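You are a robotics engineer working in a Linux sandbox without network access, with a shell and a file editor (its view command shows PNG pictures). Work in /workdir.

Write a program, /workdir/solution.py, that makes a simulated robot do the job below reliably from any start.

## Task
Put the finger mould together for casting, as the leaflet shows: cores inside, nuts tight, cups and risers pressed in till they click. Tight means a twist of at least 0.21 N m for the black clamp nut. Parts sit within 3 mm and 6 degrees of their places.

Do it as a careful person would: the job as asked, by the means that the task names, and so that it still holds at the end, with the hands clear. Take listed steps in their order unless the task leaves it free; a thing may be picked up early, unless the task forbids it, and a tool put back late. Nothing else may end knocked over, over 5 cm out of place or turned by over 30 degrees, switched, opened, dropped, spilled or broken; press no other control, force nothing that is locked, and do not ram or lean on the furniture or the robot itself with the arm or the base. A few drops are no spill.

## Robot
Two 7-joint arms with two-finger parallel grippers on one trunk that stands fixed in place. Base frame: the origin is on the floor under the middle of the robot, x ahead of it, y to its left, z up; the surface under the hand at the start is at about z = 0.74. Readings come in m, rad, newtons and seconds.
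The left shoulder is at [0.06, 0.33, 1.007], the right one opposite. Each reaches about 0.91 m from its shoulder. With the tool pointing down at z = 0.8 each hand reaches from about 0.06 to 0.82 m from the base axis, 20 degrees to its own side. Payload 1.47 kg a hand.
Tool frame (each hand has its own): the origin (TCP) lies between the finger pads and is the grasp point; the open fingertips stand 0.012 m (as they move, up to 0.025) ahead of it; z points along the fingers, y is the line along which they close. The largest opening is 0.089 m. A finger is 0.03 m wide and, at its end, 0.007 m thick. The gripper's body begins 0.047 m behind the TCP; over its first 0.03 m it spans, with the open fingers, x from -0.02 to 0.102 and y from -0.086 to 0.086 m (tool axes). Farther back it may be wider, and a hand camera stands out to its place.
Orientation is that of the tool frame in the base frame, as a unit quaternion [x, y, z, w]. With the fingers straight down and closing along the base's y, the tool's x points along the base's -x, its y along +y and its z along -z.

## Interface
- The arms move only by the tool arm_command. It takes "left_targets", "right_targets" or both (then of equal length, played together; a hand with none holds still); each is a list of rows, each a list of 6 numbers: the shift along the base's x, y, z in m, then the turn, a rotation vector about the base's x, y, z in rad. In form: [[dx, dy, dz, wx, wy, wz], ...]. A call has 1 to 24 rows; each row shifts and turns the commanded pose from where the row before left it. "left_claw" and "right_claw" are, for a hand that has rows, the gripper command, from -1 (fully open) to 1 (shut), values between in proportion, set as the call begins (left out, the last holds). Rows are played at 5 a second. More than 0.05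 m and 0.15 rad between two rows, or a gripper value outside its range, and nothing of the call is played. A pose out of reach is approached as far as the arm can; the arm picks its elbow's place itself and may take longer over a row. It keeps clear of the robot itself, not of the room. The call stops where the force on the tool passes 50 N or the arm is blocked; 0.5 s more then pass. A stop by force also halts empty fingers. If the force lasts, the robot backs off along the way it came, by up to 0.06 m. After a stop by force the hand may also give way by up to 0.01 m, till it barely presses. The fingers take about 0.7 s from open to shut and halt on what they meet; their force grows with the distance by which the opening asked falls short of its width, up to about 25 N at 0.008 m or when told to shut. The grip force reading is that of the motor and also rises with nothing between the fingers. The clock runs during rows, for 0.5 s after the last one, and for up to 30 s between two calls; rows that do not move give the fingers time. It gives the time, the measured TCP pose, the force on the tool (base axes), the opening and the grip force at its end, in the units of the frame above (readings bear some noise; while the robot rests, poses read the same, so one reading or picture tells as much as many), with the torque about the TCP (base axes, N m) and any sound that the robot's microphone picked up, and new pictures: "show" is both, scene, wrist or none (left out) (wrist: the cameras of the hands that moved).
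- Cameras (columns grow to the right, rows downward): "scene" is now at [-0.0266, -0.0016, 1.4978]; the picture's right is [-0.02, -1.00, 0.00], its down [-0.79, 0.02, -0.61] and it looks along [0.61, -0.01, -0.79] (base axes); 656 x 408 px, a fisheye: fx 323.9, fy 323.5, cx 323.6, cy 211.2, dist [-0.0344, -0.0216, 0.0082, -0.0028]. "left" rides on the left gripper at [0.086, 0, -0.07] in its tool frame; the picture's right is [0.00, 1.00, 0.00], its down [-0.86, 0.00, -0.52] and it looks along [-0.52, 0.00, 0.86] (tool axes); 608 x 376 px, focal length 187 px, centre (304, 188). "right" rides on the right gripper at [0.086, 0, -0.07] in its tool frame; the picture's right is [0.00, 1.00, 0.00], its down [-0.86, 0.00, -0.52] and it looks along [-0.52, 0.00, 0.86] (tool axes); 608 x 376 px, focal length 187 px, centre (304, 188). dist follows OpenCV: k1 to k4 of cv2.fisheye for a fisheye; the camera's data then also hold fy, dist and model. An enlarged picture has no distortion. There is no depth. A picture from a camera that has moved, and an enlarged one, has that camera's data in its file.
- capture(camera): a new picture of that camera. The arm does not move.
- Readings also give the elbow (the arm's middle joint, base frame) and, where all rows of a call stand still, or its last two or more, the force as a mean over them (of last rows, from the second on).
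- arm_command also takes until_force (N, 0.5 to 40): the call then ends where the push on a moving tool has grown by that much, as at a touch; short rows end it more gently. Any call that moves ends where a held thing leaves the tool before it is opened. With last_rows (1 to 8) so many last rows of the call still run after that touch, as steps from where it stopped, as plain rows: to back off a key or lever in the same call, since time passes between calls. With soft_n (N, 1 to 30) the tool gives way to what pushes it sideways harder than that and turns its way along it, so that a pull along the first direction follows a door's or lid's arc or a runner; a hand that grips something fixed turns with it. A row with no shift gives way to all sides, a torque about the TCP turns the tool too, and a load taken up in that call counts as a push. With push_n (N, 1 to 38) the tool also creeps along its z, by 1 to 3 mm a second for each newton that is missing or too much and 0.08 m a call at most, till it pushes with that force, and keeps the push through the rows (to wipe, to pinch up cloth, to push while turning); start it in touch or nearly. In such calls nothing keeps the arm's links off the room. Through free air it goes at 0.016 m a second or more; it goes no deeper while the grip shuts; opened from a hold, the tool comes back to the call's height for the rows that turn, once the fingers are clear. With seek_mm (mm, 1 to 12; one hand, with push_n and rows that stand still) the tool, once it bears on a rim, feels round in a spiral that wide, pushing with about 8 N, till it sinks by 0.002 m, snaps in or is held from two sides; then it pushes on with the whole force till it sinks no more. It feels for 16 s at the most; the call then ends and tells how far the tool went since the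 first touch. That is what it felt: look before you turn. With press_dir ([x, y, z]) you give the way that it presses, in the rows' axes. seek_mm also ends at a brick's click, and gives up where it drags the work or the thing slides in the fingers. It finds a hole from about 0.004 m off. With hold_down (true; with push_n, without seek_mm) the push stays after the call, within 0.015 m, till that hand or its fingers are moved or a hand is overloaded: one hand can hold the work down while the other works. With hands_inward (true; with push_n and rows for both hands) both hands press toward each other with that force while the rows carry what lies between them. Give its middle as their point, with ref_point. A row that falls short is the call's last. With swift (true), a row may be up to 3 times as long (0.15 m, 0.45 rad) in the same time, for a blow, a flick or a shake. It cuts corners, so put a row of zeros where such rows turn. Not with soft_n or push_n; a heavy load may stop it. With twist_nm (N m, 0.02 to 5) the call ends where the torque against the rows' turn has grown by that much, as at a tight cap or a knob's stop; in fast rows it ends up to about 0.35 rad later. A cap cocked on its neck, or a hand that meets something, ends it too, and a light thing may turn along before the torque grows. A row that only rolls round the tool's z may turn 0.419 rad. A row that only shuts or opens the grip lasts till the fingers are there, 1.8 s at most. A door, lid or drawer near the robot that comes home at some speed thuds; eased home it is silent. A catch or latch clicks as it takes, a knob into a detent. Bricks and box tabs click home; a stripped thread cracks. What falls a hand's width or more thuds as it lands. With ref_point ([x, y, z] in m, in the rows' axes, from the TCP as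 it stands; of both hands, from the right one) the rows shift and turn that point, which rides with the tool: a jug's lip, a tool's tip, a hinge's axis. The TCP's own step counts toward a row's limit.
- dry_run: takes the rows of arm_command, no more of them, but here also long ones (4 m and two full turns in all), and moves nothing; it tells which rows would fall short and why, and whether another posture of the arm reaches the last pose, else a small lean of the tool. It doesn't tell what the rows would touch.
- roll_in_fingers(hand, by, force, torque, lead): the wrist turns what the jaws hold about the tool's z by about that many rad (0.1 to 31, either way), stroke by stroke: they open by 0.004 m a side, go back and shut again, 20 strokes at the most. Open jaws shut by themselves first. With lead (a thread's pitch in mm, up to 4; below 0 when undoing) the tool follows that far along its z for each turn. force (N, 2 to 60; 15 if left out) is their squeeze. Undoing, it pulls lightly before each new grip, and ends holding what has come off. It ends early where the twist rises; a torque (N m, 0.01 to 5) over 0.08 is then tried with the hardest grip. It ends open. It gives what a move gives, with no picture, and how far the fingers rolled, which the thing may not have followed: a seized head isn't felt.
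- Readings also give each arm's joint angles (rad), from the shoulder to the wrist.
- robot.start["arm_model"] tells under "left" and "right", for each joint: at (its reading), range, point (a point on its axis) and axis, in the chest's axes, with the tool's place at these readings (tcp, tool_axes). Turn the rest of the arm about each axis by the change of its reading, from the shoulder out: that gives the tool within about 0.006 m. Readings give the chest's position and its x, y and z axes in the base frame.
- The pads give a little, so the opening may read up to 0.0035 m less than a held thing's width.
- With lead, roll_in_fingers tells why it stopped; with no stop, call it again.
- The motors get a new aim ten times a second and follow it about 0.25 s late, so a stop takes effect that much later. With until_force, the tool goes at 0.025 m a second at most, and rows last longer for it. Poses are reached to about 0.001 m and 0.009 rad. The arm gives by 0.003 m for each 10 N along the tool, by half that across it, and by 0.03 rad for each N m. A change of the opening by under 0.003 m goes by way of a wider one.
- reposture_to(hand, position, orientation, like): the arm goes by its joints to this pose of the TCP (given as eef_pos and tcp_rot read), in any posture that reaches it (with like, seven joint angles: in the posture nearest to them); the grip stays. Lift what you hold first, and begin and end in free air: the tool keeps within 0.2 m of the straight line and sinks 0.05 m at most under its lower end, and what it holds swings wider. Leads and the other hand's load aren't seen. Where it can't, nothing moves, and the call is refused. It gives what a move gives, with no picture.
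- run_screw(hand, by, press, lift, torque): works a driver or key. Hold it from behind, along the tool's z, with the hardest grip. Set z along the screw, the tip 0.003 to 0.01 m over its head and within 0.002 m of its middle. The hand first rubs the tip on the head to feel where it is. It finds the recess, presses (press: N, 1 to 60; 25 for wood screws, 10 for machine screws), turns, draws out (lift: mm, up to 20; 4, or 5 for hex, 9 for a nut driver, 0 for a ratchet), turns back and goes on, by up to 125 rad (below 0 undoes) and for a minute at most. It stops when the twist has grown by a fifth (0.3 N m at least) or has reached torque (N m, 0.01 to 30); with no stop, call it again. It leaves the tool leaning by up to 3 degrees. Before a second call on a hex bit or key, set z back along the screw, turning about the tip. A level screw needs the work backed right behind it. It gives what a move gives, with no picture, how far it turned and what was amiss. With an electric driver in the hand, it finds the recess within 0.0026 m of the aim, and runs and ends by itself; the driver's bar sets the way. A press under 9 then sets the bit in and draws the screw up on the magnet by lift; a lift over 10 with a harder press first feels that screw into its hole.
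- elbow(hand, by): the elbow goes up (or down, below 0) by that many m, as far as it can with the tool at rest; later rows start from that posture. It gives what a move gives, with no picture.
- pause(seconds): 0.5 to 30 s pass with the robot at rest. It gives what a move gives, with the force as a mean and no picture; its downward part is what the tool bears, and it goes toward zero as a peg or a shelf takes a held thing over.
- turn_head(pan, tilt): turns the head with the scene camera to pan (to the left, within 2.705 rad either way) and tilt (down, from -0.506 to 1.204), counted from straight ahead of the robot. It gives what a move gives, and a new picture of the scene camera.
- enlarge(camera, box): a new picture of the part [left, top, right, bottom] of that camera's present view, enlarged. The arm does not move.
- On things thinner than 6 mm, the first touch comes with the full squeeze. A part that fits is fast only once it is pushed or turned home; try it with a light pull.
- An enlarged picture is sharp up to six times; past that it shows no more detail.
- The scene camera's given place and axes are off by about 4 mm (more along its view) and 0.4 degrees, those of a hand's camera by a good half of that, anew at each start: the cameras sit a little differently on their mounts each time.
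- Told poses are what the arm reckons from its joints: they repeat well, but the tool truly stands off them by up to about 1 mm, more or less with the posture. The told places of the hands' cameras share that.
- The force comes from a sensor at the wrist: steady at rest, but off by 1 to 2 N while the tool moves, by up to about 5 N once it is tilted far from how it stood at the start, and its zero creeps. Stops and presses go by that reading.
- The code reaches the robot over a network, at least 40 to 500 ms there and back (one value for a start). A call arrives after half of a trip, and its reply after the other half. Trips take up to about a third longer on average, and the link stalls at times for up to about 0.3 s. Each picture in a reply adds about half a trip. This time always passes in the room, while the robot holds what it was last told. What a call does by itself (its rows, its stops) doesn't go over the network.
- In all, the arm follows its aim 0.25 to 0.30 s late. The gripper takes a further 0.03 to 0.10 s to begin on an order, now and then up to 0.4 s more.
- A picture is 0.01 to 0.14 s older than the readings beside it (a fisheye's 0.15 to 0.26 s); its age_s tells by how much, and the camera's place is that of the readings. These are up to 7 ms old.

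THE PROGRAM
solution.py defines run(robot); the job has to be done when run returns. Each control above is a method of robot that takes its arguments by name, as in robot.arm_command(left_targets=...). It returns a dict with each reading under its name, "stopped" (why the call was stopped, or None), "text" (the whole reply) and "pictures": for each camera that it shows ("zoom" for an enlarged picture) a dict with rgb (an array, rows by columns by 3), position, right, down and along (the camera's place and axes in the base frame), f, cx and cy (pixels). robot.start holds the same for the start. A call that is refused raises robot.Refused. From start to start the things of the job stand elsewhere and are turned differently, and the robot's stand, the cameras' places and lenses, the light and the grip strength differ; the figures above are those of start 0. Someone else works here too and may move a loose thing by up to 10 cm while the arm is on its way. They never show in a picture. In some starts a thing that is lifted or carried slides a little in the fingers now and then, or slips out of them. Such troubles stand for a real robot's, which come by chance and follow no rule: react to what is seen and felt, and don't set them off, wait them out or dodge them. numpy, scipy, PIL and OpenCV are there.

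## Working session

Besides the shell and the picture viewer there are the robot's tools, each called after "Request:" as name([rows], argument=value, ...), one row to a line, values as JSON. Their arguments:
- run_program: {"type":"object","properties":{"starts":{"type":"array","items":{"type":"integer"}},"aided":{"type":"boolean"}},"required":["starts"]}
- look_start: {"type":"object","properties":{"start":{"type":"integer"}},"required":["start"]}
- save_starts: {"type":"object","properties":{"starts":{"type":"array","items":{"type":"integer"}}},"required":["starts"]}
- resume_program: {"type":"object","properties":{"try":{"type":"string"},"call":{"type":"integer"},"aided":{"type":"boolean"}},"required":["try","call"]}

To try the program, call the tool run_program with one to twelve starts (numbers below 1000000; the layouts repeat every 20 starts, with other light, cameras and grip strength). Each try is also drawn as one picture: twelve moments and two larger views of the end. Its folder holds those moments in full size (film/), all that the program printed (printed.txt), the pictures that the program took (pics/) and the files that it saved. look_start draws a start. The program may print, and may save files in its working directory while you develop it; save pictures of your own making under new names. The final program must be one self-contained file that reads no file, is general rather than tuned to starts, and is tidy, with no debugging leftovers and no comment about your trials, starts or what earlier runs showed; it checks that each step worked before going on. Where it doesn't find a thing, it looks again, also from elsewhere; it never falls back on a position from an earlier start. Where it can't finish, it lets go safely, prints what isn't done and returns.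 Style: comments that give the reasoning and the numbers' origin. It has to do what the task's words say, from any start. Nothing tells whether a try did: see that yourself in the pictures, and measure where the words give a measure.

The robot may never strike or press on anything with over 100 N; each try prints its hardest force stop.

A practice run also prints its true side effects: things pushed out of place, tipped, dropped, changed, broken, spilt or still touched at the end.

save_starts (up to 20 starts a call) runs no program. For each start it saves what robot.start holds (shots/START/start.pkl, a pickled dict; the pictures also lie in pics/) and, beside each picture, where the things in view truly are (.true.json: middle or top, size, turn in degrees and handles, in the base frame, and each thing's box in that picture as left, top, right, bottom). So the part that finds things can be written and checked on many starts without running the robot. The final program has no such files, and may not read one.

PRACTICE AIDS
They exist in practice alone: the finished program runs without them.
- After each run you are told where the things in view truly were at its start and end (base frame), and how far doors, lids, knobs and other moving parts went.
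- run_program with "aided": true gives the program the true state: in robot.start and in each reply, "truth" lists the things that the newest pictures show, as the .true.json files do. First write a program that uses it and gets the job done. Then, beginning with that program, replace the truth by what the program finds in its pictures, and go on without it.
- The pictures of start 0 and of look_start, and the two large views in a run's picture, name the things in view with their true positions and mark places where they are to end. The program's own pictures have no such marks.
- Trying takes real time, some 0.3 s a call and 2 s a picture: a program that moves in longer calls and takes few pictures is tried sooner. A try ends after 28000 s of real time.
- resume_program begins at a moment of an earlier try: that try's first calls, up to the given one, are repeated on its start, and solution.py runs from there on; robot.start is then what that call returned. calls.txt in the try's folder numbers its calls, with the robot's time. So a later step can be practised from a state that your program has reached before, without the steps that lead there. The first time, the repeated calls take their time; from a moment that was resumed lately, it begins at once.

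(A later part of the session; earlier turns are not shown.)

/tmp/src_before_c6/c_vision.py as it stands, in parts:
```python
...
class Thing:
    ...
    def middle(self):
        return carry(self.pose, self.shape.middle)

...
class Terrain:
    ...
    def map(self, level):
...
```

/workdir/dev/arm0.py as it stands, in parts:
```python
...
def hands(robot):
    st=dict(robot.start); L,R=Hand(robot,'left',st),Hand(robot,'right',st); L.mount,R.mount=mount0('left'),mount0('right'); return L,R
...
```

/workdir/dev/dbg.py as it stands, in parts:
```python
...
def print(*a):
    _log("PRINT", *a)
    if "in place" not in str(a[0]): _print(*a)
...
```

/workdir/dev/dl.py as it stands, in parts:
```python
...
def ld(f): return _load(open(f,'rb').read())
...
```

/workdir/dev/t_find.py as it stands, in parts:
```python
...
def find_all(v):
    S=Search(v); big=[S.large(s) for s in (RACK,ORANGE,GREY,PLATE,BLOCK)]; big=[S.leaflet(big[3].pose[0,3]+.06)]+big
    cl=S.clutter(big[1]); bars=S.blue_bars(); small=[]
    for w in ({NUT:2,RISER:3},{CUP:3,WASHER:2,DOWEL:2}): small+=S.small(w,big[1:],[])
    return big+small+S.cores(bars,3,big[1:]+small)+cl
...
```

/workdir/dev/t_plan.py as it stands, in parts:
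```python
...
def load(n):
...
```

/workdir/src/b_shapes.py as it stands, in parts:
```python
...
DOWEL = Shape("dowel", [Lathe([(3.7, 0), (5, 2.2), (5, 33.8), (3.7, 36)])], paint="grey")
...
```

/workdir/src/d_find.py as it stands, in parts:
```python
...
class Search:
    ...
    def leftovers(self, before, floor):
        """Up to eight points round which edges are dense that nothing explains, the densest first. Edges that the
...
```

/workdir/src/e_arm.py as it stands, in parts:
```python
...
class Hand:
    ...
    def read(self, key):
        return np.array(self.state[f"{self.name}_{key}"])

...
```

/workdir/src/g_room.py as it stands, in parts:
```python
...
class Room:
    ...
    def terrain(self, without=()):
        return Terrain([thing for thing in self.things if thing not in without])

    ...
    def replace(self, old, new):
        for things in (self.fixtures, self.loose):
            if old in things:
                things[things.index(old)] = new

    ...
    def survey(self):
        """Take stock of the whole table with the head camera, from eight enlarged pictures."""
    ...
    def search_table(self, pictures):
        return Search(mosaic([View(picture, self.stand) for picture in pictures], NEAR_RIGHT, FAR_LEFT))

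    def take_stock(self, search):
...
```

```bash
cd /workdir; cat src/g_room.py
```

```text
# ---------------------------------------------------------------------------
# What is known of the table, and how it is kept up to date.
# ---------------------------------------------------------------------------

COUNTS = {ORANGE: 1, GREY: 1, DOWEL: 2, CORE: 3, WASHER: 2, NUT: 2, CUP: 3, RISER: 3}
# The stretch of table that the arms can reach.
NEAR_RIGHT, FAR_LEFT = np.array([0.17, -0.52]), np.array([0.84, 0.68])
# The share of its edges that must show in a close view for a thing to count as seen. A small part that lies
# otherwise than it seems to can reach 0.7, so one look at it is trusted only beyond that.
SEEN, SURE = 0.55, 0.74


def fisheye_pixel(picture, point):
    q = np.array([picture[axis] for axis in ("right", "down", "along")]) @ (point - picture["position"])
    angle = np.arctan2(np.hypot(q[0], q[1]), q[2])
    bent = angle * (1 + np.dot(picture["dist"], angle ** np.array([2, 4, 6, 8])))
    return [picture["cx"], picture["cy"]] + picture["f"] * bent * unit(q[:2])


def match(thing, view, others):
    """Fit a thing in a close view, from starts around where it is expected; the nearest good fit counts."""
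    shape, starts = thing.shape, [thing.pose]
    step, rings = (6 * MM, 2) if shape.radius > 0.05 and shape is not CORE else (3 * MM, 1)
    if thing.eye is not None and rings == 1:
        # From afar it can't be told on which level a part stands that is close to an edge.
        levels = np.unique(np.round(Terrain(others).under(thing.skin, 3) - thing.skin[:, 2].min(), 3))
        starts += [slid(thing.pose, thing.middle, thing.eye, rise) for rise in levels if 2 * MM < abs(rise) < 0.025][:3]
        if shape is not CORE and thing.pose[2, 2] < 0.9:
            starts.insert(0, flat(*thing.middle[:2], bottom(shape, thing.pose)))
    fits = []
    for x, y in sorted(product(range(-rings, rings + 1), repeat=2), key=np.linalg.norm):
        fits += [settle(Thing(shape, shifted(T, step * np.array([x, y, 0]))), [view], others, step) for T in starts]
        if best(fits).score > 0.8:
            break
    found = settle(best(fits), [view], others, 1.5 * MM)
    if shape is NUT:
        found = best([settle(Thing(NUT, found.pose @ flat(0, 0, 0, yaw)), [view], others, 1.5 * MM) for yaw in (0, 0.26, -0.26)])
    return found


def exposed(thing, view, others):
    """The thing with its score lowered if others hide most of it: a few edges can be matched anywhere."""
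    free, all_in_view = (len(view.edges(thing.shape, thing.pose, hiding)[0]) for hiding in (others, ()))
    return Thing(thing.shape, thing.pose, thing.score * min(1, 2.5 * free / max(all_in_view, 1)))


def match_half(half, view, others):
    """Fit a half that may have fallen onto other things: at any slant up to 0.3 rad, and up to 60 mm higher along
    the line on which it was seen."""
    shape, eye = half.shape, view.eye if half.eye is None else half.eye
    slants = [pose(R=turn(axis * angle)) for axis, angle in product((EX, EY), (0.08, -0.08, 0.18, -0.18, 0.3, -0.3))]
    fits = [exposed(match(half, view, others), view, others)]
    for rise in np.arange(0, 61, 10) * MM:
        if best(fits).score < 0.85:
            starts = [slid(T, half.middle, eye, TABLE + rise - bottom(shape, T)) for T in [half.pose, *(half.pose @ slants)]]
            askew = best([exposed(fit_freely(shape, T, [view], others, 8 * MM), view, others) for T in starts])
            fits.append(exposed(fit_freely(shape, askew.pose, [view], others, 2 * MM), view, others))
    return best(fits) if best(fits).score > fits[0].score + 0.08 else fits[0]


def roll_merit(core, view, others):
    """How well a core's roll suits a view. The ribs look much alike any way up, but the head sits 2 mm off the axis."""
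    core = fit_freely(CORE, core.pose, [view], others)
    return 2 * core.score + fit(CORE_HEAD, core.pose, [view], 0.3 * MM, 0.01, 1.5 * MM, others=[core, *others]).score


def match_core(core, views, others):
    """Fit a core that was seen from afar. The first view is slanted and shows whether the head sits high or low;
    the second is from above and shows whether it sits to one side."""
    view = views[0]
    ends = carry(core.pose, np.outer([-0.5, 0.5], EY) * CORE_LENGTH)
    poses = np.array(core_poses(*ends, core.eye, 7 * MM) + [core.pose])
    within = cv2.distanceTransform(paints(view.rgb)["blue"], cv2.DIST_L2, 3)
    within = np.minimum(within, 3 * MM * view.f / np.linalg.norm(view.eye - core.middle))
    merit = lookup(within, view.project(carry_each(poses, np.outer(np.linspace(-0.064, 0.064, 33), EY)))).mean(1)
    fits = []
    for _ in range(4):
        T = poses[merit.argmax()]
        merit[np.abs(poses[:, :3, 3] - T[:3, 3]).max(1) < 3.5 * MM] = -1
        fits += [fit_freely(CORE, R, [view]) for R in rolled(T)]
    # One that fits badly with any face down may lean on something by an edge.
    fits = [fit_freely(CORE, R, [view], others, 2 * MM) for R in rolled(best(fits).pose, 4 if best(fits).score > 0.8 else 12)]
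    found = max(fits, key=lambda found: sum(roll_merit(found, view, others) for view in views))
    # Views by two different hands may disagree too much to be fitted together.
    joint = fit_freely(CORE, found.pose, views, others, 2 * MM)
    return joint if joint.score > found.score - 0.12 else found


def match_anyhow(shape, point, views, others, guesses=()):
    """Find a small part that lies within 40 mm of a point, at any slant and height. It is looked for in the second
    view, which is from above; the first, slanted one tells its height. Returns the best fit, however bad."""
    slanted, above = views
    centre, half = above.on_plane(above.project(point[None]), TABLE)[0, :2], 0.06 * (above.eye[2] - TABLE) / (above.eye[2] - point[2])
    search, painted = Search(mosaic([above], centre - half, centre + half)), paints(above.rgb)[shape.paint]
    for other in others:
        search.claim(other, False)
    likeliest = sorted(search.candidates(shape, Terrain(others).under, 2, all_ways), key=lambda guess: -guess.score)

    def weighed(thing):
        # A fit counts for less if it is of another colour or partly out of the picture, and for nothing on a known part.
        body = above.project(carry(thing.pose, shape.body))
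        share = min(1, lookup(painted, body[None]).mean() / 0.3) * above.holds(body).mean()
        known = any(np.linalg.norm(other.middle - thing.middle) < 8 * MM for other in others)
        return exposed(Thing(shape, thing.pose, thing.score * share * (not known)), above, others)

    firsts = [weighed(fit_freely(shape, guess.pose, [above], others)) for guess in [*guesses, *likeliest[:12]]]
    fits = [Thing(shape, pose(point), 0)]
    for first in sorted(firsts, key=lambda thing: -thing.score)[:4]:
        starts = [slid(first.pose, first.middle, above.eye, rise) for rise in np.arange(-18, 19, 6) * MM]
        joint = best([fit_freely(shape, T, views, others) for T in starts])
        fits.append(weighed(fit_freely(shape, joint.pose, views, others, 1.5 * MM)))
    return grounded(best(fits), above.eye, others)


class Room:
    def __init__(self, robot):
        state = dict(robot.start)
        self.robot, self.hands = robot, {name: Hand(robot, name, state) for name in SHOULDERS}
        self.fixtures, self.loose, self.refuted, self.vacated = [], [], [], []
        # The mould: its pose, its parts with their poses in its frame, and the same as things in the room.
        self.mould, self.built, self.assembly = None, [(PLATE, np.eye(4))], []
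        # The head camera's true pose is its told one, moved by this.
        self.stand = np.eye(4)
        # The pictures of the first survey, and the search in the latest.
        self.first, self.search = None, None

    @property
    def things(self):
        return self.fixtures + self.assembly + self.loose

    def terrain(self, without=()):
        return Terrain([thing for thing in self.things if thing not in without])

    def around(self, thing, within=0.04):
        """The things that may hide a part of this one."""
        return [other for other in self.things if other is not thing and other.shape is not LEAFLET
                and np.min(other.shape.distance(carry(inverse(other.pose), thing.corners))) < within]

    @property
    def top(self):
        """Which of the mould's parts is the uppermost of the three big ones."""
        return max(k for k, (shape, _) in enumerate(self.built) if shape in (PLATE, ORANGE, GREY))

    def set_mould(self, T):
        """Take the mould's pose from that of its top. The plate is alike both ways round, so it is
        counted such that the cores' heads point to the robot, or else to its left."""
        yaw = yaw_of(T)
        if self.top == 0 and np.cos(yaw - (-1.9 if self.mould is None else yaw_of(self.mould))) < 0:
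            yaw += np.pi
        self.mould = flat(T[0, 3], T[1, 3], TABLE, yaw)
        self.assembly = [Thing(shape, self.mould @ place) for shape, place in self.built]

    def add(self, shape, place):
        self.built.append((shape, place))
        self.assembly.append(Thing(shape, self.mould @ place))

    def replace(self, old, new):
        for things in (self.fixtures, self.loose):
            if old in things:
                things[things.index(old)] = new

    def outstanding(self, shape):
        """How many of these parts are neither in the mould nor in a hand."""
        held = [hand.load.shape for hand in self.hands.values() if hand.load]
        return COUNTS[shape] - ([built for built, _ in self.built] + held).count(shape)

    def use(self, name):
        """The named hand; the other one makes way."""
        for hand in self.hands.values():
            if hand.name != name:
                hand.park(self.terrain())
        self.hands[name].raise_elbow(0.06)
        return self.hands[name]

    def vantage(self, point, height, across=None, backs=(0.0, 0.04, 0.09)):
        """Bring a hand over a point, if need be with this direction running across its picture.
        The hand may stand back from the point; by 0.086 m, its camera is straight above it."""
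        yaws = np.arange(12) * np.pi / 6 if across is None else np.arctan2(across[0], -across[1]) + np.array([0, np.pi])
        options, terrain = [], self.terrain()
        for hand, yaw, back in product(self.hands.values(), yaws, backs):
            T = hand.above(upright(point - back * heading(yaw), yaw), height, terrain)
            cost = Posture(hand.shoulder, T).strain + 20 * (back + T[2, 3]) + 4 * gap(hand.pose, T)[0]
            options.append((cost, hand.name, T))
        cost, name, T = min(options, key=lambda option: option[0])
        if np.isinf(cost):
            raise Mishap("no hand can look there")
        self.use(name).travel(T, terrain, OPEN)
        return self.hands[name]

    def survey(self):
        """Take stock of the whole table with the head camera, from eight enlarged pictures."""
        for hand in self.hands.values():
            hand.park(self.terrain())
        head, pictures = self.robot.turn_head(pan=0.15, tilt=1.0)["pictures"]["scene"], []
        for (x, half), y in product(((0.33, 62), (0.62, 54)), (-0.3, -0.02, 0.26, 0.54)):
            u, v = fisheye_pixel(head, np.array([x, y, TABLE + 0.01]))
            reply = self.robot.enlarge(camera="scene", box=[int(k) for k in (u - half, v - half, u + half, v + half)])
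            pictures.append(reply["pictures"]["zoom"])
        self.first, self.search = self.first or pictures, self.search_table(pictures)
        self.take_stock(self.search)

    def search_table(self, pictures):
        return Search(mosaic([View(picture, self.stand) for picture in pictures], NEAR_RIGHT, FAR_LEFT))

    def take_stock(self, search):
        fixtures, loose = [], []
        top, place = self.built[self.top]
        for shape in (RACK, ORANGE, GREY, PLATE, BLOCK):
            if shape is top:
                found = search.large(shape, place[2, 3])
                if found and (self.mould is None or gap(found.pose, self.mould @ place)[0] > 4 * MM):
                    self.set_mould(found.pose)
            elif shape in (RACK, BLOCK):
                fixtures.append(search.large(shape))
            elif shape is not PLATE and self.outstanding(shape):
                loose.append(search.large(shape, 0, self.refuted))
        if self.mould is None:
            any(self.comb(PLATE))
        if self.mould is None:
            raise Mishap("the clamp plate isn't to be seen")
        fixtures, loose = [thing for thing in fixtures if thing], [thing for thing in loose if thing]
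        leaflet = search.leaflet(self.mould[0, 3] + 0.06)
        bases = fixtures + loose + self.assembly
        fixtures += search.clutter(fixtures[0]) if fixtures and fixtures[0].shape is RACK else []
        loose += self.parts(search, {shape: self.outstanding(shape) for shape in COUNTS}, bases, self.assembly)
        for thing in fixtures + loose + [leaflet] * bool(leaflet):
            thing.eye = search.view.eye
        self.fixtures = self.merged(self.fixtures, fixtures + [leaflet] * bool(leaflet), lambda shape: shape in (RACK, BLOCK, LEAFLET))
        self.loose = self.merged(self.loose, loose, self.outstanding)

    def parts(self, search, wanted, bases, known):
        """The cores and small parts in a search, other than the known ones."""
        for thing in known:
            if thing.shape not in (PLATE, ORANGE, GREY, RACK):
                search.claim(thing, True)
        bars, found = search.blue_bars(), []
        search.claim_lines()
        for kinds in ((NUT, RISER), (CUP, WASHER, DOWEL)):
            found += search.small({shape: wanted[shape] for shape in kinds if wanted.get(shape)}, bases, self.refuted)
        return found + search.cores(bars, wanted.get(CORE, 0), bases + found)

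    @staticmethod
    def merged(old, new, count):
        """The new things; but a close sighting stays if it still fits, and so does a thing that was overlooked."""
        def same(a, b):
            reach = 0.015 if a.shape is CORE else 0.004
            axis = 1 if a.shape.radius > 0.05 else 2
            return a.shape is b.shape and np.linalg.norm(a.middle - b.middle) < reach and a.pose[:3, axis] @ b.pose[:3, axis] > 0.98

        things = [next((known for known in old if known.eye is None and same(known, thing)), thing) for thing in new]
        for known in old:
            alike = [thing for thing in things if thing.shape is known.shape]
            if len(alike) < count(known.shape) and all(np.linalg.norm(thing.middle - known.middle) > 0.02 for thing in alike):
                things.append(known)
        return things

    def align(self):
        """The head camera's given pose is off by mm. Close looks at the big things tell by how much."""
        afar, close = [], []
        big = [thing for thing in self.things if thing.shape in (PLATE, ORANGE, GREY, RACK, BLOCK)]
        eye = next(thing.eye for thing in self.things if thing.eye is not None)
        for thing in sorted(big, key=lambda thing: -thing.middle[1]):
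            hand = self.vantage(thing.middle, 0.06 + 0.8 * thing.shape.radius)
            found = match(thing, hand.look(thing.corners, 16), self.around(thing))
            if found.score > SEEN:
                afar.append(thing.pose[:3, 3])
                close.append(found.pose[:3, 3])
                self.set_mould(found.pose) if thing.shape is PLATE else self.replace(thing, found)

        def stand(x):
            return shifted(turned(np.eye(4), x[3:], eye), x[:3])

        def truly(points, T):
            start, rays = carry(T, eye), (points - eye) @ T[:3, :3].T
            return start + rays * (points[:, 2:] - start[2]) / rays[:, 2:]

        def misfit(x):
            off = truly(np.reshape(afar, (-1, 3)), stand(x)) - np.reshape(close, (-1, 3))
            return np.r_[off[:, :2].ravel() / MM, x[:3] / 0.005, x[3:] / 0.007]

        self.stand = stand(optimize.least_squares(misfit, np.zeros(6), loss="soft_l1", f_scale=2, x_scale=0.005).x)
        for thing in [thing for thing in self.things if thing.eye is not None]:
            by = truly(thing.middle[None], self.stand)[0] - thing.middle
            self.replace(thing, Thing(thing.shape, shifted(thing.pose, by), thing.score, carry(self.stand, eye)))

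    def search_near(self, hand, centre, half):
        """A search in what a hand's camera sees of a square of the table."""
        square = centre * [1, 1, 0] + [(x, y, z) for x, y, z in product((-half, half), (-half, half), (TABLE, TABLE + 0.03))]
        view = hand.look(square)
        view.blinds += [Thing(hand.load.shape, view.tool @ inverse(hand.load.G))] if hand.load else []
        return Search(mosaic([view], centre[:2] - 1.3 * half, centre[:2] + 1.3 * half, max(0.55 * MM, half / 200)))

    def find_near(self, hand, shape, centre, half):
        """Add what a hand's camera finds there of this kind of part. Returns whether there was any."""
        search = self.search_near(hand, centre, half)
        known = [thing for thing in self.things if np.linalg.norm(thing.middle - centre) < 2 * half + thing.shape.radius]
        if shape in (PLATE, ORANGE, GREY):
            for thing in known:
                search.claim(thing, thing.shape is shape)
            found = [thing for thing in [search.large(shape, 0, self.refuted)] if thing]
        else:
            bases = [thing for thing in known if thing.shape.radius > 0.05 and thing.shape is not LEAFLET]
            found = self.parts(search, {shape: 1}, bases, known)
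        for thing in found:
            thing.eye = search.view.eye
            self.set_mould(thing.pose) if shape is PLATE else self.loose.append(thing)
        return bool(found)

    def comb(self, shape):
        """Look for a part with the hands' cameras, which see what is hidden from the head. Yields after each look."""
        big = shape in (PLATE, ORANGE, GREY)
        columns, spacing, height, half = ((0.42,), 0.24, 0.27, 0.22) if big else ((0.29, 0.47, 0.65), 0.19, 0.16, 0.11)
        for y, x in product(np.arange(0.54, -0.45, -spacing), columns):
            centre = np.array([x, y, TABLE])
            try:
                yield self.find_near(self.vantage(centre, height), shape, centre, half)
            except Mishap:
                continue

    def hunt(self, shape):
        """Make sure of all loose parts of one kind. A missing one is looked for wherever something new shows in the
        last survey, then all over the table."""
        def complete():
            for part in [part for part in self.loose if part.shape is shape and part.eye is not None]:
                try:
                    self.inspect(part)
                except Mishap:
                    self.refute(part)
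            return sum(part.shape is shape for part in self.loose) >= self.outstanding(shape)

        if complete():
            return
        for point in self.search.leftovers(self.search_table(self.first), self.terrain().under) if shape.radius < 0.05 else ():
            self.loose.append(self.doubt(Thing(shape, pose(point - shape.middle))))
            if complete():
                return
        any(complete() for _ in self.comb(shape))

    def inspect(self, part):
        """Go and look closely at a part whose pose is in doubt. Returns it as it lies, or None."""
        if part.shape in (ORANGE, GREY):
            return self.confirm(part, self.sight(self.vantage(part.middle, 0.17), part))
        core = part.shape is CORE
        around = part.middle + 0.045 * np.array([EX, -EX, EY, -EY])
        views = [self.vantage(part.middle, 0.07, part.pose[:3, 1] if core else None, backs).look(part.corners if core else around, 20)
                 for backs in ((-0.02, 0.01, 0.03), (0.07, 0.09))]
        others = self.around(part, 0.04 if core else 0.09)
        return self.confirm(part, match_core(part, views, others) if core else match_anyhow(part.shape, part.middle, views, others, [part]))

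    def doubt(self, part):
        """Have a part count as not yet seen closely. Returns it."""
        part.eye = part.middle + EZ if part.eye is None else part.eye
        return part

    def sight(self, hand, thing):
        """Look at a part from where the hand is, and at its neighbours. Returns the best fit for the part."""
        near = [other for other in self.loose if other.eye is not None and other.shape.radius < 0.05
                and np.linalg.norm(other.middle - thing.middle) < 0.05 and other is not thing]
        view = hand.look(np.vstack([part.corners for part in [thing] + near]), 12)
        for other in near:
            found = match(other, view, self.around(other))
            if found.score > SURE and len(view.edges(other.shape, found.pose)[0]) > 40:
                self.replace(other, grounded(found, view.eye, self.around(other)))
        others = self.around(thing)
        found = match_half(thing, view, others) if thing.shape in (ORANGE, GREY) else exposed(match(thing, view, others), view, others)
        return grounded(found, view.eye, others)

    def confirm(self, thing, found):
        """Put a close fit in a part's stead, if it is good enough. Returns it, or None."""
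        if found.score < SEEN:
            return self.refute(thing)
        self.replace(thing, found)
        return found

    def refute(self, thing):
        self.loose.remove(thing)
        self.refuted.append(thing)

    def sight_mould(self, hand, rough=False):
        """Find the mould from where the hand is. Returns whether it was near to where it was expected.
        A rough view, past a half in the hand, errs by up to 3 mm and only tells whether it has been moved."""
        top, place = self.assembly[self.top], self.built[self.top][1]
        view = hand.look(top.corners)
        view.blinds += [Thing(hand.load.shape, view.tool @ inverse(hand.load.G))] if hand.load else []
        found = match(top, view, self.assembly[self.top + 1:])
        if found.score > SEEN:
            if not rough or np.abs(found.corners - top.corners).max() > 4 * MM:
                self.set_mould(found.pose)
            return True
        hand.lift(0.1)
        found = self.search_near(hand, top.middle, 0.22).large(top.shape, place[2, 3])
        if not found:
            raise Mishap("the mould isn't where it was")
        self.set_mould(found.pose)
        return False

    def spots(self, without, shunning):
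        """Free, level places on the table or the rack's board, away from these points. The table's edges
        aren't known, so only the stretch between the big things counts."""
        feet = [carry(thing.pose, [(0, -0.2, 0), (0, 0.2, 0)]) if thing.shape is LEAFLET else thing.middle + 0.7 * (thing.corners - thing.middle)
                for thing in self.things + self.vacated if thing.shape in (PLATE, ORANGE, GREY, RACK, BLOCK, LEAFLET)]
        inside = np.zeros(Terrain.SIZE, np.uint8)
        cv2.fillConvexPoly(inside, cv2.convexHull((np.vstack(feet)[:, :2] / MM - Terrain.FIRST)[:, ::-1].astype(np.int32)), 1)
        heights = self.terrain(without).map(0)
        even = (cv2.morphologyEx(heights, cv2.MORPH_GRADIENT, disc(1)) < 0.3 * MM) & (heights < TABLE + 9.6 * MM)
        room = cv2.distanceTransform(inside * even, cv2.DIST_L2, 3)
        for point, radius in shunning:
            cv2.circle(room, (point[:2] / MM - Terrain.FIRST)[::-1].astype(int).tolist(), int(radius / MM), 0, -1)
        spots = []
        while room.max() > 24 and len(spots) < 30:
            i, j = np.unravel_index(room.argmax(), room.shape)
            spots.append(np.r_[(Terrain.FIRST + [i, j]) * MM, heights[i, j]])
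            cv2.circle(room, (int(j), int(i)), 60, 0, -1)
        return spots
```

```bash
cd /workdir; cat src/d_find.py; cat dev/dl.py; ls runs | tail -20; ls runs/022_start36/pics | head -60 | tr '\n' ' '
```

```text
# ---------------------------------------------------------------------------
# Finding the things on the table.
# ---------------------------------------------------------------------------

def mosaic(views, low, high, grain=0.55 * MM):
    """Pictures from one eye, joined into a view that looks straight down on a part of the table."""
    def lens(f, centre):
        return np.array([[f, 0, centre[0]], [0, f, centre[1]], [0, 0, 1]])

    eye = views[0].eye
    size = np.round((np.subtract(high, low))[::-1] / grain).astype(int)
    f, centre = (eye[2] - TABLE) / grain, (high - eye[:2])[::-1] / grain
    total = np.zeros((size[1], size[0], 4), np.float32)
    for view in views:
        H = lens(view.f, view.centre) @ view.frame[:3, :3].T @ np.array([-EY, -EX, -EZ]) @ np.linalg.inv(lens(f, centre))
        across, down = (np.minimum(np.arange(n), np.arange(n)[::-1]).clip(0, 60) ** 2 for n in view.size)
        feather = np.outer(down, across).astype(np.float32)[..., None]
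        total += cv2.warpPerspective(np.dstack([view.rgb * feather, feather]), H, tuple(size),
                                     flags=cv2.INTER_LINEAR | cv2.WARP_INVERSE_MAP)
    plain = np.median(views[0].rgb, (0, 1)).astype(np.float32)
    rgb = ((total[..., :3] + plain) / (total[..., 3:] + 1)).astype(np.uint8)
    return View(dict(rgb=rgb, f=f, cx=centre[0] + 0.5, cy=centre[1] + 0.5, position=eye,
                     right=-EY, down=-EX, along=-EZ), blinds=views[0].blinds)


def paints(rgb):
    """Masks of the parts' colours. Ratios hold in any light; colour casts move them by about 0.1."""
    r, g, b = np.moveaxis(np.log(cv2.blur(rgb, (3, 3)).astype(np.float32) + 8), 2, 0)
    dark = np.maximum(r, b) < np.percentile(g[::4, ::4], 70) - 0.55
    masks = {"red": (r - g > 0.5) & (g - b < 0.3), "orange": (r - b > 0.7) & (g - b > 0.25),
             "blue": (b - r > 0.45) & (b - g > 0.12), "black": dark & (np.abs(r - b) < 0.3),
             "grey": ~dark & (np.abs(r - b) < 0.35), "brown": (r - b > 0.3) & (r - g < 0.45), "dark": dark}
    return {name: mask.astype(np.uint8) for name, mask in masks.items()}


# The tilts (degrees) at which a part can rest on a level: where two of its rims touch it, or a face.
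TILTS = {DOWEL: (0, 90), RISER: (0, 90, 180), CUP: (0, 68.3, 180), NUT: (0, 90, 47, 180), CORE: (0, 90, 180, 270)}


def bottom(shape, T):
    rims = np.vstack([shape.hoops[:, :3]] + [solid.corners for solid in shape.solids if isinstance(solid, Prism)])
    return carry(T, rims)[:, 2].min()


def resting(shape, tilt=0.0):
    """The shape tipped by tilt (degrees) about its y, with its middle over the origin, lying on z = 0."""
    T = pose(R=turn(EY * np.radians(tilt)))
    return shifted(T, (-carry(T, shape.middle)[0], 0, -bottom(shape, T)))


def levelled(shape, T):
    """T, tipped about the part's middle into the nearest of its TILTS."""
    side = EX if shape is CORE else unit(T[2, :3] * [1, 1, 0])
    ups = [T[:3, :3] @ (np.sin(tilt) * side + np.cos(tilt) * EZ) for tilt in np.radians(TILTS.get(shape, (0,)) + (180,) * (shape is DOWEL))]
    return turned(T, between(max(ups, key=lambda up: up[2]), EZ), carry(T, shape.middle))


def spun(T, count, span=2 * np.pi, first=0.0):
    return [flat(0, 0, 0, first + span * k / count) @ T for k in range(count)]


def ways_to_lie(shape):
    """The poses to look for, in groups. The tilts are those at which two rims of a part touch the table."""
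    if shape is RACK:
        return [spun(np.eye(4), 33, 1.32, -0.64)]
    if shape in (PLATE, ORANGE, GREY, BLOCK):
        return [spun(np.eye(4), 60, np.pi)]
    tilts = TILTS.get(shape, (0,))
    lying = [spun(resting(shape, tilt), *((18, np.pi) if shape is DOWEL else (30,))) for tilt in tilts if tilt % 180]
    return [[resting(shape, tilt) for tilt in tilts if not tilt % 180]] + lying


def all_ways(shape):
    """Poses at every slant, for a part that may have fallen onto anything."""
    tilts = np.arange(0, 91 if shape in (DOWEL, WASHER) else 181, 15)
    return [spun(resting(shape, tilt), max(1, round(30 * np.sin(np.radians(tilt))))) for tilt in tilts]


def settle(thing, views, others=(), reach=3 * MM):
    """Fit a thing whose height and tilt are known."""
    if thing.shape is CORE:
        return fit(CORE, thing.pose, views, (0.01, 0.01, 0.1 * MM), (0.002, 0.002, 0.15), reach, others=others)
    upright = thing.pose[2, 2] > 0.99
    return fit(thing.shape, thing.pose, views, (0.02, 0.02, 0.0005 if upright else 0.001),
               (0.004, 0.004, 0.3) if upright else (0.03, 0.03, 0.3), reach, others=others)


def fit_freely(shape, T, views, others=(), reach=3 * MM):
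    """Fit a thing that may rest on anything, at any slant."""
    return fit(shape, T, views, 0.01, 0.15, reach, others=others)


def grounded(thing, eye, others):
    """A fit leaves height and tilt a little off. A part that nearly rests on a level is made to rest on it."""
    if thing.shape is CORE:
        return thing
    T = levelled(thing.shape, thing.pose)
    rise = Terrain([other for other in others if other.shape is not CORE]).under(thing.middle) - bottom(thing.shape, T)
    # A standing part may be deep in a hole; for a lying one there is no such doubt.
    if gap(T, thing.pose)[1] > 0.1 or abs(rise) > (2.5 * MM if abs(T[2, 2]) > 0.9 else 5 * MM):
        return thing
    return Thing(thing.shape, slid(T, thing.middle, eye, rise), thing.score)


def best(things):
    return max(things, key=lambda thing: thing.score)


def core_poses(head, tip, eye, slack):
    """Poses of a core whose ends are seen from the eye in line with these two points."""
    poses = []
    for head_height in TABLE + np.arange(0, 76, 3) * MM:
        for tip_height in TABLE + np.arange(0, 140, 3) * MM:
            a, b = (eye + (p - eye) * (z - eye[2]) / (p[2] - eye[2]) for p, z in ((head, head_height), (tip, tip_height)))
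            if abs(np.linalg.norm(b - a) - CORE_LENGTH) < slack:
                y = unit(b - a)
                x = unit(np.cross(y, EZ + 1e-6 * EX))
                poses.append(pose((a + b) / 2, np.array([x, y, np.cross(x, y)]).T))
    return poses


def rolled(T, count=4):
    return [T @ pose(R=turn(EY * 2 * np.pi * k / count)) for k in range(count)]


class Search:
    """Slides outlines over a mosaic and counts how many of their points meet an edge of the right slant."""
    SLANTS = 12

    def __init__(self, view):
        self.view, self.paints = view, paints(view.rgb)
        du, dv = view.slopes
        uu, uv, vv = (np.einsum("ijk,ijk->ij", a, b) for a, b in ((du, du), (du, dv), (dv, dv)))
        self.edges = np.zeros((self.SLANTS, *uu.shape), np.uint8)
        for k in range(self.SLANTS):
            c, s = (float(v) for v in heading(k * np.pi / self.SLANTS)[:2])
            across = np.maximum(uu * c * c + 2 * uv * c * s + vv * s * s, 0)
            strength = np.maximum(np.sqrt(across) - 1.5 * np.sqrt(np.maximum(uu + vv - across, 0)), 0)
            strength *= strength > 0.4 * cv2.dilate(strength, np.ones((9, 9)))
            self.edges[k] = 255 * strength ** 2 / (strength ** 2 + float(1.5 * view.faint) ** 2)
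        for blind in view.blinds:
            self.claim(blind, True)

    def claim(self, thing, whole):
        """What one thing explains can't count for another: its edges, or all that it covers."""
        used = np.zeros(self.edges.shape[1:], np.uint8)
        for solid in thing.shape.solids if whole else ():
            corners = self.view.project(carry(thing.pose, solid.corners)).clip(-1e4, 1e4)
            cv2.fillConvexPoly(used, cv2.convexHull(corners.astype(np.int32)), 1)
        for mask in self.paints.values():
            mask[used > 0] = 0
        points, tangents, _ = self.view.edges(thing.shape, thing.pose)
        dashes = self.view.project(points[:, None] + tangents[:, None] * thing.shape.step * np.array([[-0.5], [0.5]]))
        cv2.polylines(used, dashes.round().astype(np.int32), False, 1, 5)
        self.edges[:, used > 0] = 0

    def claim_lines(self):
        """A straight edge of over 60 mm is no small part's; two of them would pass for a lying peg."""
        length = 0.06 * self.view.f / (self.view.eye[2] - TABLE)
        lines = cv2.HoughLinesP(np.uint8(self.edges.max(0) > 128), 1, np.pi / 360, int(0.8 * length), None, length, 2)
        for u, v, u2, v2 in [] if lines is None else lines.reshape(-1, 4).tolist():
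            slant = round(np.arctan2(u2 - u, v - v2) * self.SLANTS / np.pi)
            for k in range(slant - 2, slant + 3):
                cv2.line(self.edges[k % self.SLANTS], (u, v), (u2, v2), 0, 5)

    def scores(self, maps, shape, T, places):
        """The match of the shape at T, shifted to each of these places, which lie on one level."""
        view, centre = self.view, places.mean(0)
        points, tangents, weight = shape.outline(carry(inverse(T), view.eye - centre))
        points, tangents = carry(T, points) + centre, tangents @ T[:3, :3].T
        pick = np.flatnonzero(view.holds(view.project(points), -300))
        pick = pick[::max(1, len(pick) // 45)]
        if len(pick) < 10:
            return np.zeros(len(places))
        uv = view.project(points[pick])
        along = view.project(points[pick] + MM * tangents[pick]) - uv
        slant = np.round(np.arctan2(along[:, 0], -along[:, 1]) * self.SLANTS / np.pi) % self.SLANTS
        # Looking straight down, a shift over the table is a shift in the picture, scaled by the height.
        scale = np.float32(view.f / (points[pick, 2] - view.eye[2]))
        u, v = (np.outer(np.float32(places[:, 1 - k] - centre[1 - k]), scale) + np.float32(uv[:, k]) for k in (0, 1))
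        v = v.clip(0, int(view.size[1]) - 1) + np.float32(slant * view.size[1])
        return cv2.remap(maps, u, v, cv2.INTER_NEAREST) @ np.float32(weight[pick] / weight[pick].sum()) / 127 - 1

    def candidates(self, shape, floor, count, ways=ways_to_lie):
        """The likeliest poses of a shape, count for each way to lie; floor gives the ground's height at points."""
        view, big = self.view, shape.radius > 0.05
        # Big shapes are tried in coarser steps. Where edges are dense any outline meets some,
        # so the local mean is taken off.
        step, spread = (7, 11) if big else (3, 5)
        wide = (cv2.dilate(edges, np.ones((spread, spread))) for edges in self.edges)
        maps = np.vstack([cv2.addWeighted(w, 0.5, cv2.blur(w, (31, 31)), -0.3, 127) for w in wide])
        likely = self.paints[shape.paint] if shape.paint else np.ones_like(self.paints["grey"])
        likely = cv2.dilate(likely, np.ones((13, 13)))
        if not big:
            likely *= cv2.blur(self.edges.max(0), (61, 61)) > 10
        uv = np.argwhere(likely[::step, ::step])[:, ::-1] * step
        uv = uv[view.holds(uv, 35)]
        # What shows at a pixel may stand on any level that the line of sight passes over.
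        places = []
        for level in TABLE + np.arange(0, 0.08, 3 * MM):
            points = view.on_plane(uv, level + min(shape.middle[2], 0.012))
            points[:, 2] = floor(points)
            places.append(points[np.abs(points[:, 2] - level) < 1.51 * MM])
        places, found = np.vstack(places), []
        for poses in ways(shape):
            # An outline changes with the angle of view, so it is drawn anew for each patch of the table.
            width = 0.6 if big else 0.33 if len(poses) > 2 else 0.1
            patches = np.floor(places[:, :2] / (view.eye[2] - TABLE) / width) @ [1, 100]
            patches += 1e4 * np.round(places[:, 2] / (3 * MM))
            top, which = np.zeros(len(places)), np.zeros(len(places), int)
            for patch in np.unique(patches):
                near = np.flatnonzero(patches == patch)[:32000]
                table = np.array([self.scores(maps, shape, T, places[near]) for T in poses])
                top[near], which[near] = table.max(0), table.argmax(0)
            for _ in range(count):
                if top.max(initial=0) > 0.2:
                    k = top.argmax()
                    found.append(Thing(shape, shifted(poses[which[k]], places[k]), top[k]))
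                    top[np.linalg.norm(places - places[k], axis=1) < 0.015] = 0
        return found

    def large(self, shape, height=0.0, refuted=()):
        """The one thing of this shape, standing so high over the table, or None."""
        view, level = self.view, TABLE + height
        guesses = [guess.pose for guess in self.candidates(shape, lambda places: level, 3)]
        if shape in (ORANGE, GREY):
            guesses += [T @ flat(0, 0, 0, np.pi) for T in guesses]
        # The head camera's height is some mm off, which shows in a big thing's size: its height is left
        # free in the fit, and it is then slid along the line of sight to the level where it must be.
        fits = [fit(shape, T, [view], (0.02, 0.02, 0.005), (0.008, 0.008, 0.3), 5 * MM) for T in guesses]
        if not fits or best(fits).score < 0.45:
            return None
        thing = min(fits, key=lambda thing: self.rank(thing, refuted))
        self.claim(thing, False)
        return Thing(shape, flat(*view.on_plane(view.project(thing.pose[None, :3, 3]), level)[0], yaw_of(thing.pose)), thing.score)

    def leaflet(self, beyond):
        """The card's foot is the straight step from table to white, 0.42 m long, behind x = beyond."""
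        light = np.log(cv2.blur(self.view.rgb.mean(2).astype(np.float32), (3, 3)) + 8)
        x, along = np.meshgrid(beyond + np.arange(0, 0.3, 0.002), np.arange(-0.5, 0.7, 0.004), indexing="ij")
        found = []
        for yaw in np.arange(-0.4, 0.4, 0.008):
            feet = x[..., None] * EX + TABLE * EZ + along[..., None] * heading(yaw + np.pi / 2)
            inside, outside = (self.view.project(feet + by * MM * heading(yaw)) for by in (3, -7))
            step = np.clip(lookup(light, inside) - lookup(light, outside), -0.12, 0.12) * self.view.holds(outside)
            step = ndimage.uniform_filter1d(step, 105, axis=1, mode="constant")
            k = np.unravel_index(step.argmax(), step.shape)
            found.append(Thing(LEAFLET, flat(*feet[k] - 2 * MM * heading(yaw), yaw), step[k] / 0.12))
        if best(found).score < 0.4:
            return None
        self.claim(best(found), True)
        return best(found)

    def small(self, wanted, bases, refuted):
        """Parts on the table or on the bases; wanted tells how many of each shape. Like ones compete for a place."""
        view, floor, fits = self.view, Terrain(bases).under, []
        for shape, count in wanted.items():
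            guesses = self.candidates(shape, floor, count + 4) if count else []
            guesses += [Thing(shape, base.pose @ pose(np.array(seat) * MM), 0.55) for base in bases
                        for seat in SEATS.get((base.shape, shape), ())]
            for guess in guesses:
                thing = settle(guess, [view], bases, 2 * MM)
                # A rim has two edges, and a fit may lock on the wrong one: it is begun from all sides.
                for side in (EX, -EX, EY, -EY) if thing.score < 0.8 else ():
                    again = settle(Thing(shape, shifted(guess.pose, 1.5 * MM * side)), [view], bases, 1.5 * MM)
                    thing = best([thing, again])
                body = view.project(carry(thing.pose, shape.body))[None]
                painted = lookup(self.paints[shape.paint] | self.paints["blue"], body).mean()
                # Any two parallel edges look like a lying part, so that takes more evidence than a standing one.
                thing.score = (thing.score + min(guess.score, 0.7)) / 2 * min(1, painted / 0.6)
                thing.score -= 0.08 * (thing.pose[2, 2] < 0.9)
                fits.append(grounded(thing, view.eye, bases))
        found = []
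        for thing in sorted(fits, key=lambda thing: self.rank(thing, refuted)):
            alike = [other for other in found if other.shape is thing.shape]
            if thing.score > 0.42 and len(alike) < wanted[thing.shape] and all(self.apart(thing, other) for other in found):
                found.append(thing)
                self.claim(thing, True)
        return found

    def apart(self, a, b):
        """Whether two things show at different places of the picture."""
        seen = self.view.on_plane(self.view.project(np.array([a.middle, b.middle])), TABLE)
        return np.linalg.norm(seen[0] - seen[1]) > min(0.03, 0.8 * (a.shape.high[0] + b.shape.high[0]))

    def rank(self, thing, refuted):
        """Good fits come first, but not where a close look has already found nothing."""
        return 0.15 * sum(other.shape is thing.shape and not self.apart(thing, other) for other in refuted) - thing.score

    def blue_bars(self):
        """The two ends (head first) of each straight blue bar. Bars that touch are told apart by their lines."""
        blue = self.paints["blue"]
        self.edges[:, cv2.dilate(blue, disc(3)) > 0] = 0
        thin = np.uint8(blue > cv2.dilate(cv2.erode(blue, np.ones((55, 55))), np.ones((95, 95))))[::2, ::2]
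        count, patches = cv2.connectedComponents(cv2.dilate(thin, disc(1)))
        bars, chance = [], np.random.default_rng(0)
        for patch in np.flatnonzero(np.bincount(patches[thin > 0], minlength=count) > 300):
            points = self.view.on_plane(2.0 * np.argwhere((patches == patch) & (thin > 0))[:, ::-1], TABLE + 0.015)
            while len(points) > 300 and len(bars) < 8:
                a, b = points[chance.integers(len(points), size=(2, 400))]
                aside = np.cross(points[::max(1, len(points) // 800)] - a[:, None], unit(b - a + 1e-9)[:, None])[..., 2]
                k = np.argmax(np.sum(np.abs(aside) < 0.006, 1))
                middle, way = a[k], unit(b[k] - a[k])
                for _ in range(3):
                    own = np.abs(np.cross(points - middle, way)[:, 2]) < 0.014
                    middle = points[own].mean(0)
                    way = np.linalg.svd(points[own] - middle, full_matrices=False)[2][0]
                along = (points[own] - middle) @ way
                if np.sum(along < along.min() + 0.02) < np.sum(along > along.max() - 0.02):
                    along, way = -along, -way
                bars.append((middle + way * (along.min() + 3 * MM), middle + way * (along.max() - MM)))
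                points = points[~own]
        return bars

    def cores(self, bars, count, things):
        """A bar's place along the line of sight is taken as the lowest at which it clears the other things."""
        found, floor = [], Terrain(things).under
        for head, tip in bars:
            if any(thing.shape is CORE and np.linalg.norm(thing.middle - (head + tip) / 2) < 0.025 for thing in things):
                continue
            poses = core_poses(head, tip, self.view.eye, 6 * MM)
            if poses:
                spine = np.array([carry(T, np.outer(np.linspace(-0.06, 0.06, 25), EY)) for T in poses])
                sunk = np.max(floor(spine) + 4 * MM - spine[..., 2], 1)
                T = poses[np.argmin(spine[..., 2].mean(1) + 5 * np.maximum(sunk, 0))]
                found.append(best([fit(CORE, R, [self.view], (0.01, 0.01, 0.002), 0.04, 4 * MM) for R in rolled(T)]))
        return sorted([core for core in found if core.score > 0.3], key=lambda core: -core.score)[:count]

    def leftovers(self, before, floor):
        """Up to eight points round which edges are dense that nothing explains, the densest first. Edges that the
        earlier search saw too count for little; those of the orange half's cavities, for nothing."""
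        edges = self.edges.max(0) * (1 - cv2.erode(self.paints["orange"], disc(3)))
        dense = cv2.blur(edges * np.where(cv2.dilate(before.edges.max(0), disc(3)) > 100, 0.1, 1), (61, 61))
        points = []
        while len(points) < 8 and dense.max() > 3:
            v, u = map(int, np.unravel_index(dense.argmax(), dense.shape))
            ray = self.view.on_plane(np.array([[u, v]]), TABLE + np.arange(0.09, 0, -3 * MM)[:, None])
            points.append(ray[np.argmax(ray[:, 2] < floor(ray) + 9 * MM)])
            cv2.circle(dense, (u, v), 75, 0, -1)
        return points

    def clutter(self, rack):
        """Boxes, 0.13 m tall, over what doesn't belong to the job: the dark pump to the right of the rack, and the
        brown cartons behind it. Gaps (lettering, labels) are closed; patches under 38 mm wide may be parts."""
        boxes = []
        for paint, gaps, behind, aside in (("dark", 13, 0, -0.11), ("brown", 61, 0.2, 0.4)):
            mask = cv2.morphologyEx(self.paints[paint], cv2.MORPH_CLOSE, np.ones((gaps, gaps)))
            mask = cv2.morphologyEx(mask, cv2.MORPH_OPEN, np.ones((69, 69)))
            for u, v, width, height, _ in cv2.connectedComponentsWithStats(mask)[2][1:]:
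                near, far = self.view.on_plane(np.array([[u, v + height], [u + width, v]]), TABLE)
                if near[0] > rack.middle[0] + behind and near[1] < rack.middle[1] + aside:
                    x, y, _ = (far - near) / MM
                    solid = box((0, max(x, 150)), (min(y, -300), 0), (0, 130))
                    boxes.append(Thing(Shape("clutter", [solid], step=50), pose(near)))
        for thing in boxes:
            self.claim(thing, True)
        return boxes
exec(open('dev/lib.py').read())
_src=open('dev/dbg.py').read()
import pickle as _pickle, io as _io
exec(_src[_src.index('def _view('):_src.index('def _wrap(')])
def ld(f): return _load(open(f,'rb').read())
KEY={"orange half": "orange", "grey half": "grey", "clamp plate": "plate", "rack": "board"}
def true_of(d,thing):
    key=KEY.get(thing.shape.name,thing.shape.name)
    c=[t for t in d['truth'] if key in t['name'] and not (key=='dowel' and 'block' in t['name'])]
    if not c: return None
    t=min(c,key=lambda t:np.linalg.norm(t['centre']-thing.middle))
    return t if np.linalg.norm(t['centre']-thing.middle)<.008 else None
_RESUME=None
015_start0
016_start0
017_start0
017_start13
017_start5
017_start7
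018_start11
018_start14
018_start6
018_start8
019_start8
020_start7
021_start26
021_start31
021_start33
021_start34
022_start22
022_start23
022_start36
022_start39
000_left.json 000_left.png 000_right.json 000_right.png 000_scene.json 000_scene.png 001_zoom.json 001_zoom.png 002_zoom.json 002_zoom.png 009_scene.json 009_scene.png 010_zoom.json 010_zoom.png 011_zoom.json 011_zoom.png 012_zoom.json 012_zoom.png 013_zoom.json 013_zoom.png 014_zoom.json 014_zoom.png 015_zoom.json 015_zoom.png 016_zoom.json 016_zoom.png 017_zoom.json 017_zoom.png 022_zoom.json 022_zoom.png 025_zoom.json 025_zoom.png 027_zoom.json 027_zoom.png 030_zoom.json 030_zoom.png 032_zoom.json 032_zoom.png 035_zoom.json 035_zoom.png 037_zoom.json 037_zoom.png 040_zoom.json 040_zoom.png 044_zoom.json 044_zoom.png 051_zoom.json 051_zoom.png 053_zoom.json 053_zoom.png 057_zoom.json 057_zoom.png 062_zoom.json 062_zoom.png 077_scene.json 077_scene.png 078_zoom.json 078_zoom.png 079_zoom.json 079_zoom.png 
```

```bash
cd /workdir; cat > dev/t_left.py <<'E'
# t_left.py RUN CALL.. : redo the survey that ended at CALL offline; print small finds and leftovers
exec(open('dev/dl.py').read())
run=sys.argv[1]
def pic(j):
    d=json.load(open(j)); d={k:np.array(v) if isinstance(v,list) else v for k,v in d.items()}; d['rgb']=cv2.imread(j[:-5]+'.png')[...,::-1].copy(); return d
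def pics(c): return [pic(f'runs/{run}/pics/{k:03d}_zoom.json') for k in range(c-7,c+1)]
sv=[int(f.split('/d')[-1][:4]) for f in sorted(glob.glob(f'runs/{run}/d*survey.jpg'))]
print(sv)
for c in map(int,sys.argv[2:]):
    job,n=ld([f for f in sorted(glob.glob(f'runs/{run}/s0*.pkl')) if int(f[-8:-4])<c][-1]); room=job.room
    for h in room.hands.values(): h.load=None
    room.first=pics(sv[0]); room.refuted=[]; t=time.time(); room.search=room.search_table(pics(c)); room.take_stock(room.search)
    print(c,f'{time.time()-t:.0f}s',[(x.shape.name[:3],x.middle.round(3).tolist(),round(float(x.score),2)) for x in room.loose if x.eye is not None and (x.score<.62 or x.shape is DOWEL)])
    print('   left',np.round(room.search.leftovers(room.search_table(room.first),room.terrain().under),2).tolist())
E
sed -i 's/bars=S.blue_bars(); small=\[\]/bars=S.blue_bars(); S.claim_lines(); small=[]/' dev/t_find.py
ls runs/022_start36/*survey* runs/022_start36/pics/*scene.json| tr '\n' ' '; (python3 dev/t_left.py 022_start36 163 189 > /tmp/a.txt 2>&1 &  python3 dev/t_left.py 022_start23 90 >/tmp/b.txt 2>&1; wait); cat /tmp/a.txt /tmp/b.txt
```

```text
runs/022_start36/d0015_survey.jpg runs/022_start36/d0069_survey.jpg runs/022_start36/d0118_survey.jpg runs/022_start36/d0163_survey.jpg runs/022_start36/d0189_survey.jpg runs/022_start36/d0211_survey.jpg runs/022_start36/d0260_survey.jpg runs/022_start36/d0275_survey.jpg runs/022_start36/d0290_survey.jpg runs/022_start36/d0504_survey.jpg runs/022_start36/d0518_survey.jpg runs/022_start36/d0532_survey.jpg runs/022_start36/d0613_survey.jpg runs/022_start36/d0630_survey.jpg runs/022_start36/d0647_survey.jpg runs/022_start36/pics/000_scene.json runs/022_start36/pics/009_scene.json runs/022_start36/pics/077_scene.json runs/022_start36/pics/133_scene.json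 runs/022_start36/pics/183_scene.json runs/022_start36/pics/211_scene.json runs/022_start36/pics/235_scene.json runs/022_start36/pics/287_scene.json runs/022_start36/pics/303_scene.json runs/022_start36/pics/318_scene.json runs/022_start36/pics/542_scene.json runs/022_start36/pics/556_scene.json runs/022_start36/pics/570_scene.json runs/022_start36/pics/656_scene.json runs/022_start36/pics/673_scene.json runs/022_start36/pics/690_scene.json [15, 69, 118, 163, 189, 211, 260, 275, 290, 504, 518, 532, 613, 630, 647]
Traceback (most recent call last):
  File "/workdir/dev/t_left.py", line 12, in <module>
    room.first=pics(sv[0]); room.refuted=[]; t=time.time(); room.search=room.search_table(pics(c)); room.take_stock(room.search)
               ~~~~^^^^^^^
  File "/workdir/dev/t_left.py", line 6, in pics
    def pics(c): return [pic(f'runs/{run}/pics/{k:03d}_zoom.json') for k in range(c-7,c+1)]
                         ~~~^^^^^^^^^^^^^^^^^^^^^^^^^^^^^^^^^^^^^^
  File "/workdir/dev/t_left.py", line 5, in pic
    d=json.load(open(j)); d={k:np.array(v) if isinstance(v,list) else v for k,v in d.items()}; d['rgb']=cv2.imread(j[:-5]+'.png')[...,::-1].copy(); return d
                ~~~~^^^
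FileNotFoundError: [Errno 2] No such file or directory: 'runs/022_start36/pics/008_zoom.json'
[15, 90, 113, 133, 176, 191, 208, 270, 349, 429, 525, 582, 640]
Traceback (most recent call last):
  File "/workdir/dev/t_left.py", line 12, in <module>
    room.first=pics(sv[0]); room.refuted=[]; t=time.time(); room.search=room.search_table(pics(c)); room.take_stock(room.search)
               ~~~~^^^^^^^
  File "/workdir/dev/t_left.py", line 6, in pics
    def pics(c): return [pic(f'runs/{run}/pics/{k:03d}_zoom.json') for k in range(c-7,c+1)]
                         ~~~^^^^^^^^^^^^^^^^^^^^^^^^^^^^^^^^^^^^^^
  File "/workdir/dev/t_left.py", line 5, in pic
    d=json.load(open(j)); d={k:np.array(v) if isinstance(v,list) else v for k,v in d.items()}; d['rgb']=cv2.imread(j[:-5]+'.png')[...,::-1].copy(); return d
                ~~~~^^^
FileNotFoundError: [Errno 2] No such file or directory: 'runs/022_start23/pics/008_zoom.json'
```

```bash
cd /workdir; python3 - <<'E'
s=open('dev/t_left.py').read()
s=s.replace("def pics(c): return [pic(f'runs/{run}/pics/{k:03d}_zoom.json') for k in range(c-7,c+1)]","sc=[int(f.split('/')[-1].split('_')[0]) for f in glob.glob(f'runs/{run}/pics/*_scene.json') if 'true' not in f]; sc=sorted(sc)[1:]\ndef pics(c): return [pic(f'runs/{run}/pics/{sc[sv.index(c)]+k:03d}_zoom.json') for k in range(1,9)]")
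s=s.replace("print(sv)","print(len(sv),len(sc))")
open('dev/t_left.py','w').write(s)
E
(python3 dev/t_left.py 022_start36 163 189 > /tmp/a.txt 2>&1 &  python3 dev/t_left.py 022_start23 90 >/tmp/b.txt 2>&1; wait); cat /tmp/a.txt /tmp/b.txt
```

```text
15 15
163 34s [('dow', [0.693, 0.108, 0.758], 0.78), ('dow', [0.434, 0.229, 0.745], 0.61)]
   left [[0.68, 0.28, 0.75], [0.45, -0.03, 0.75], [0.24, 0.48, 0.75], [0.66, 0.31, 0.75], [0.26, -0.16, 0.75], [0.18, -0.15, 0.75], [0.65, -0.51, 0.75], [0.23, -0.13, 0.75]]
189 26s [('dow', [0.693, 0.108, 0.758], 0.79), ('dow', [0.298, 0.322, 0.745], 0.61)]
   left [[0.42, 0.17, 0.75], [0.68, 0.28, 0.75], [0.17, -0.46, 0.75], [0.45, -0.04, 0.75], [0.24, 0.51, 0.75], [0.65, 0.31, 0.75], [0.17, -0.15, 0.75], [0.24, 0.44, 0.75]]
13 13
90 35s [('dow', [0.386, 0.089, 0.758], 0.76), ('dow', [0.485, 0.118, 0.771], 0.68), ('cup', [0.626, -0.064, 0.752], 0.57)]
   left [[0.49, 0.07, 0.76], [0.17, 0.31, 0.75], [0.44, 0.18, 0.75], [0.52, 0.04, 0.75], [0.44, 0.11, 0.75], [0.8, -0.1, 0.75], [0.17, 0.63, 0.75], [0.19, 0.02, 0.75]]
```

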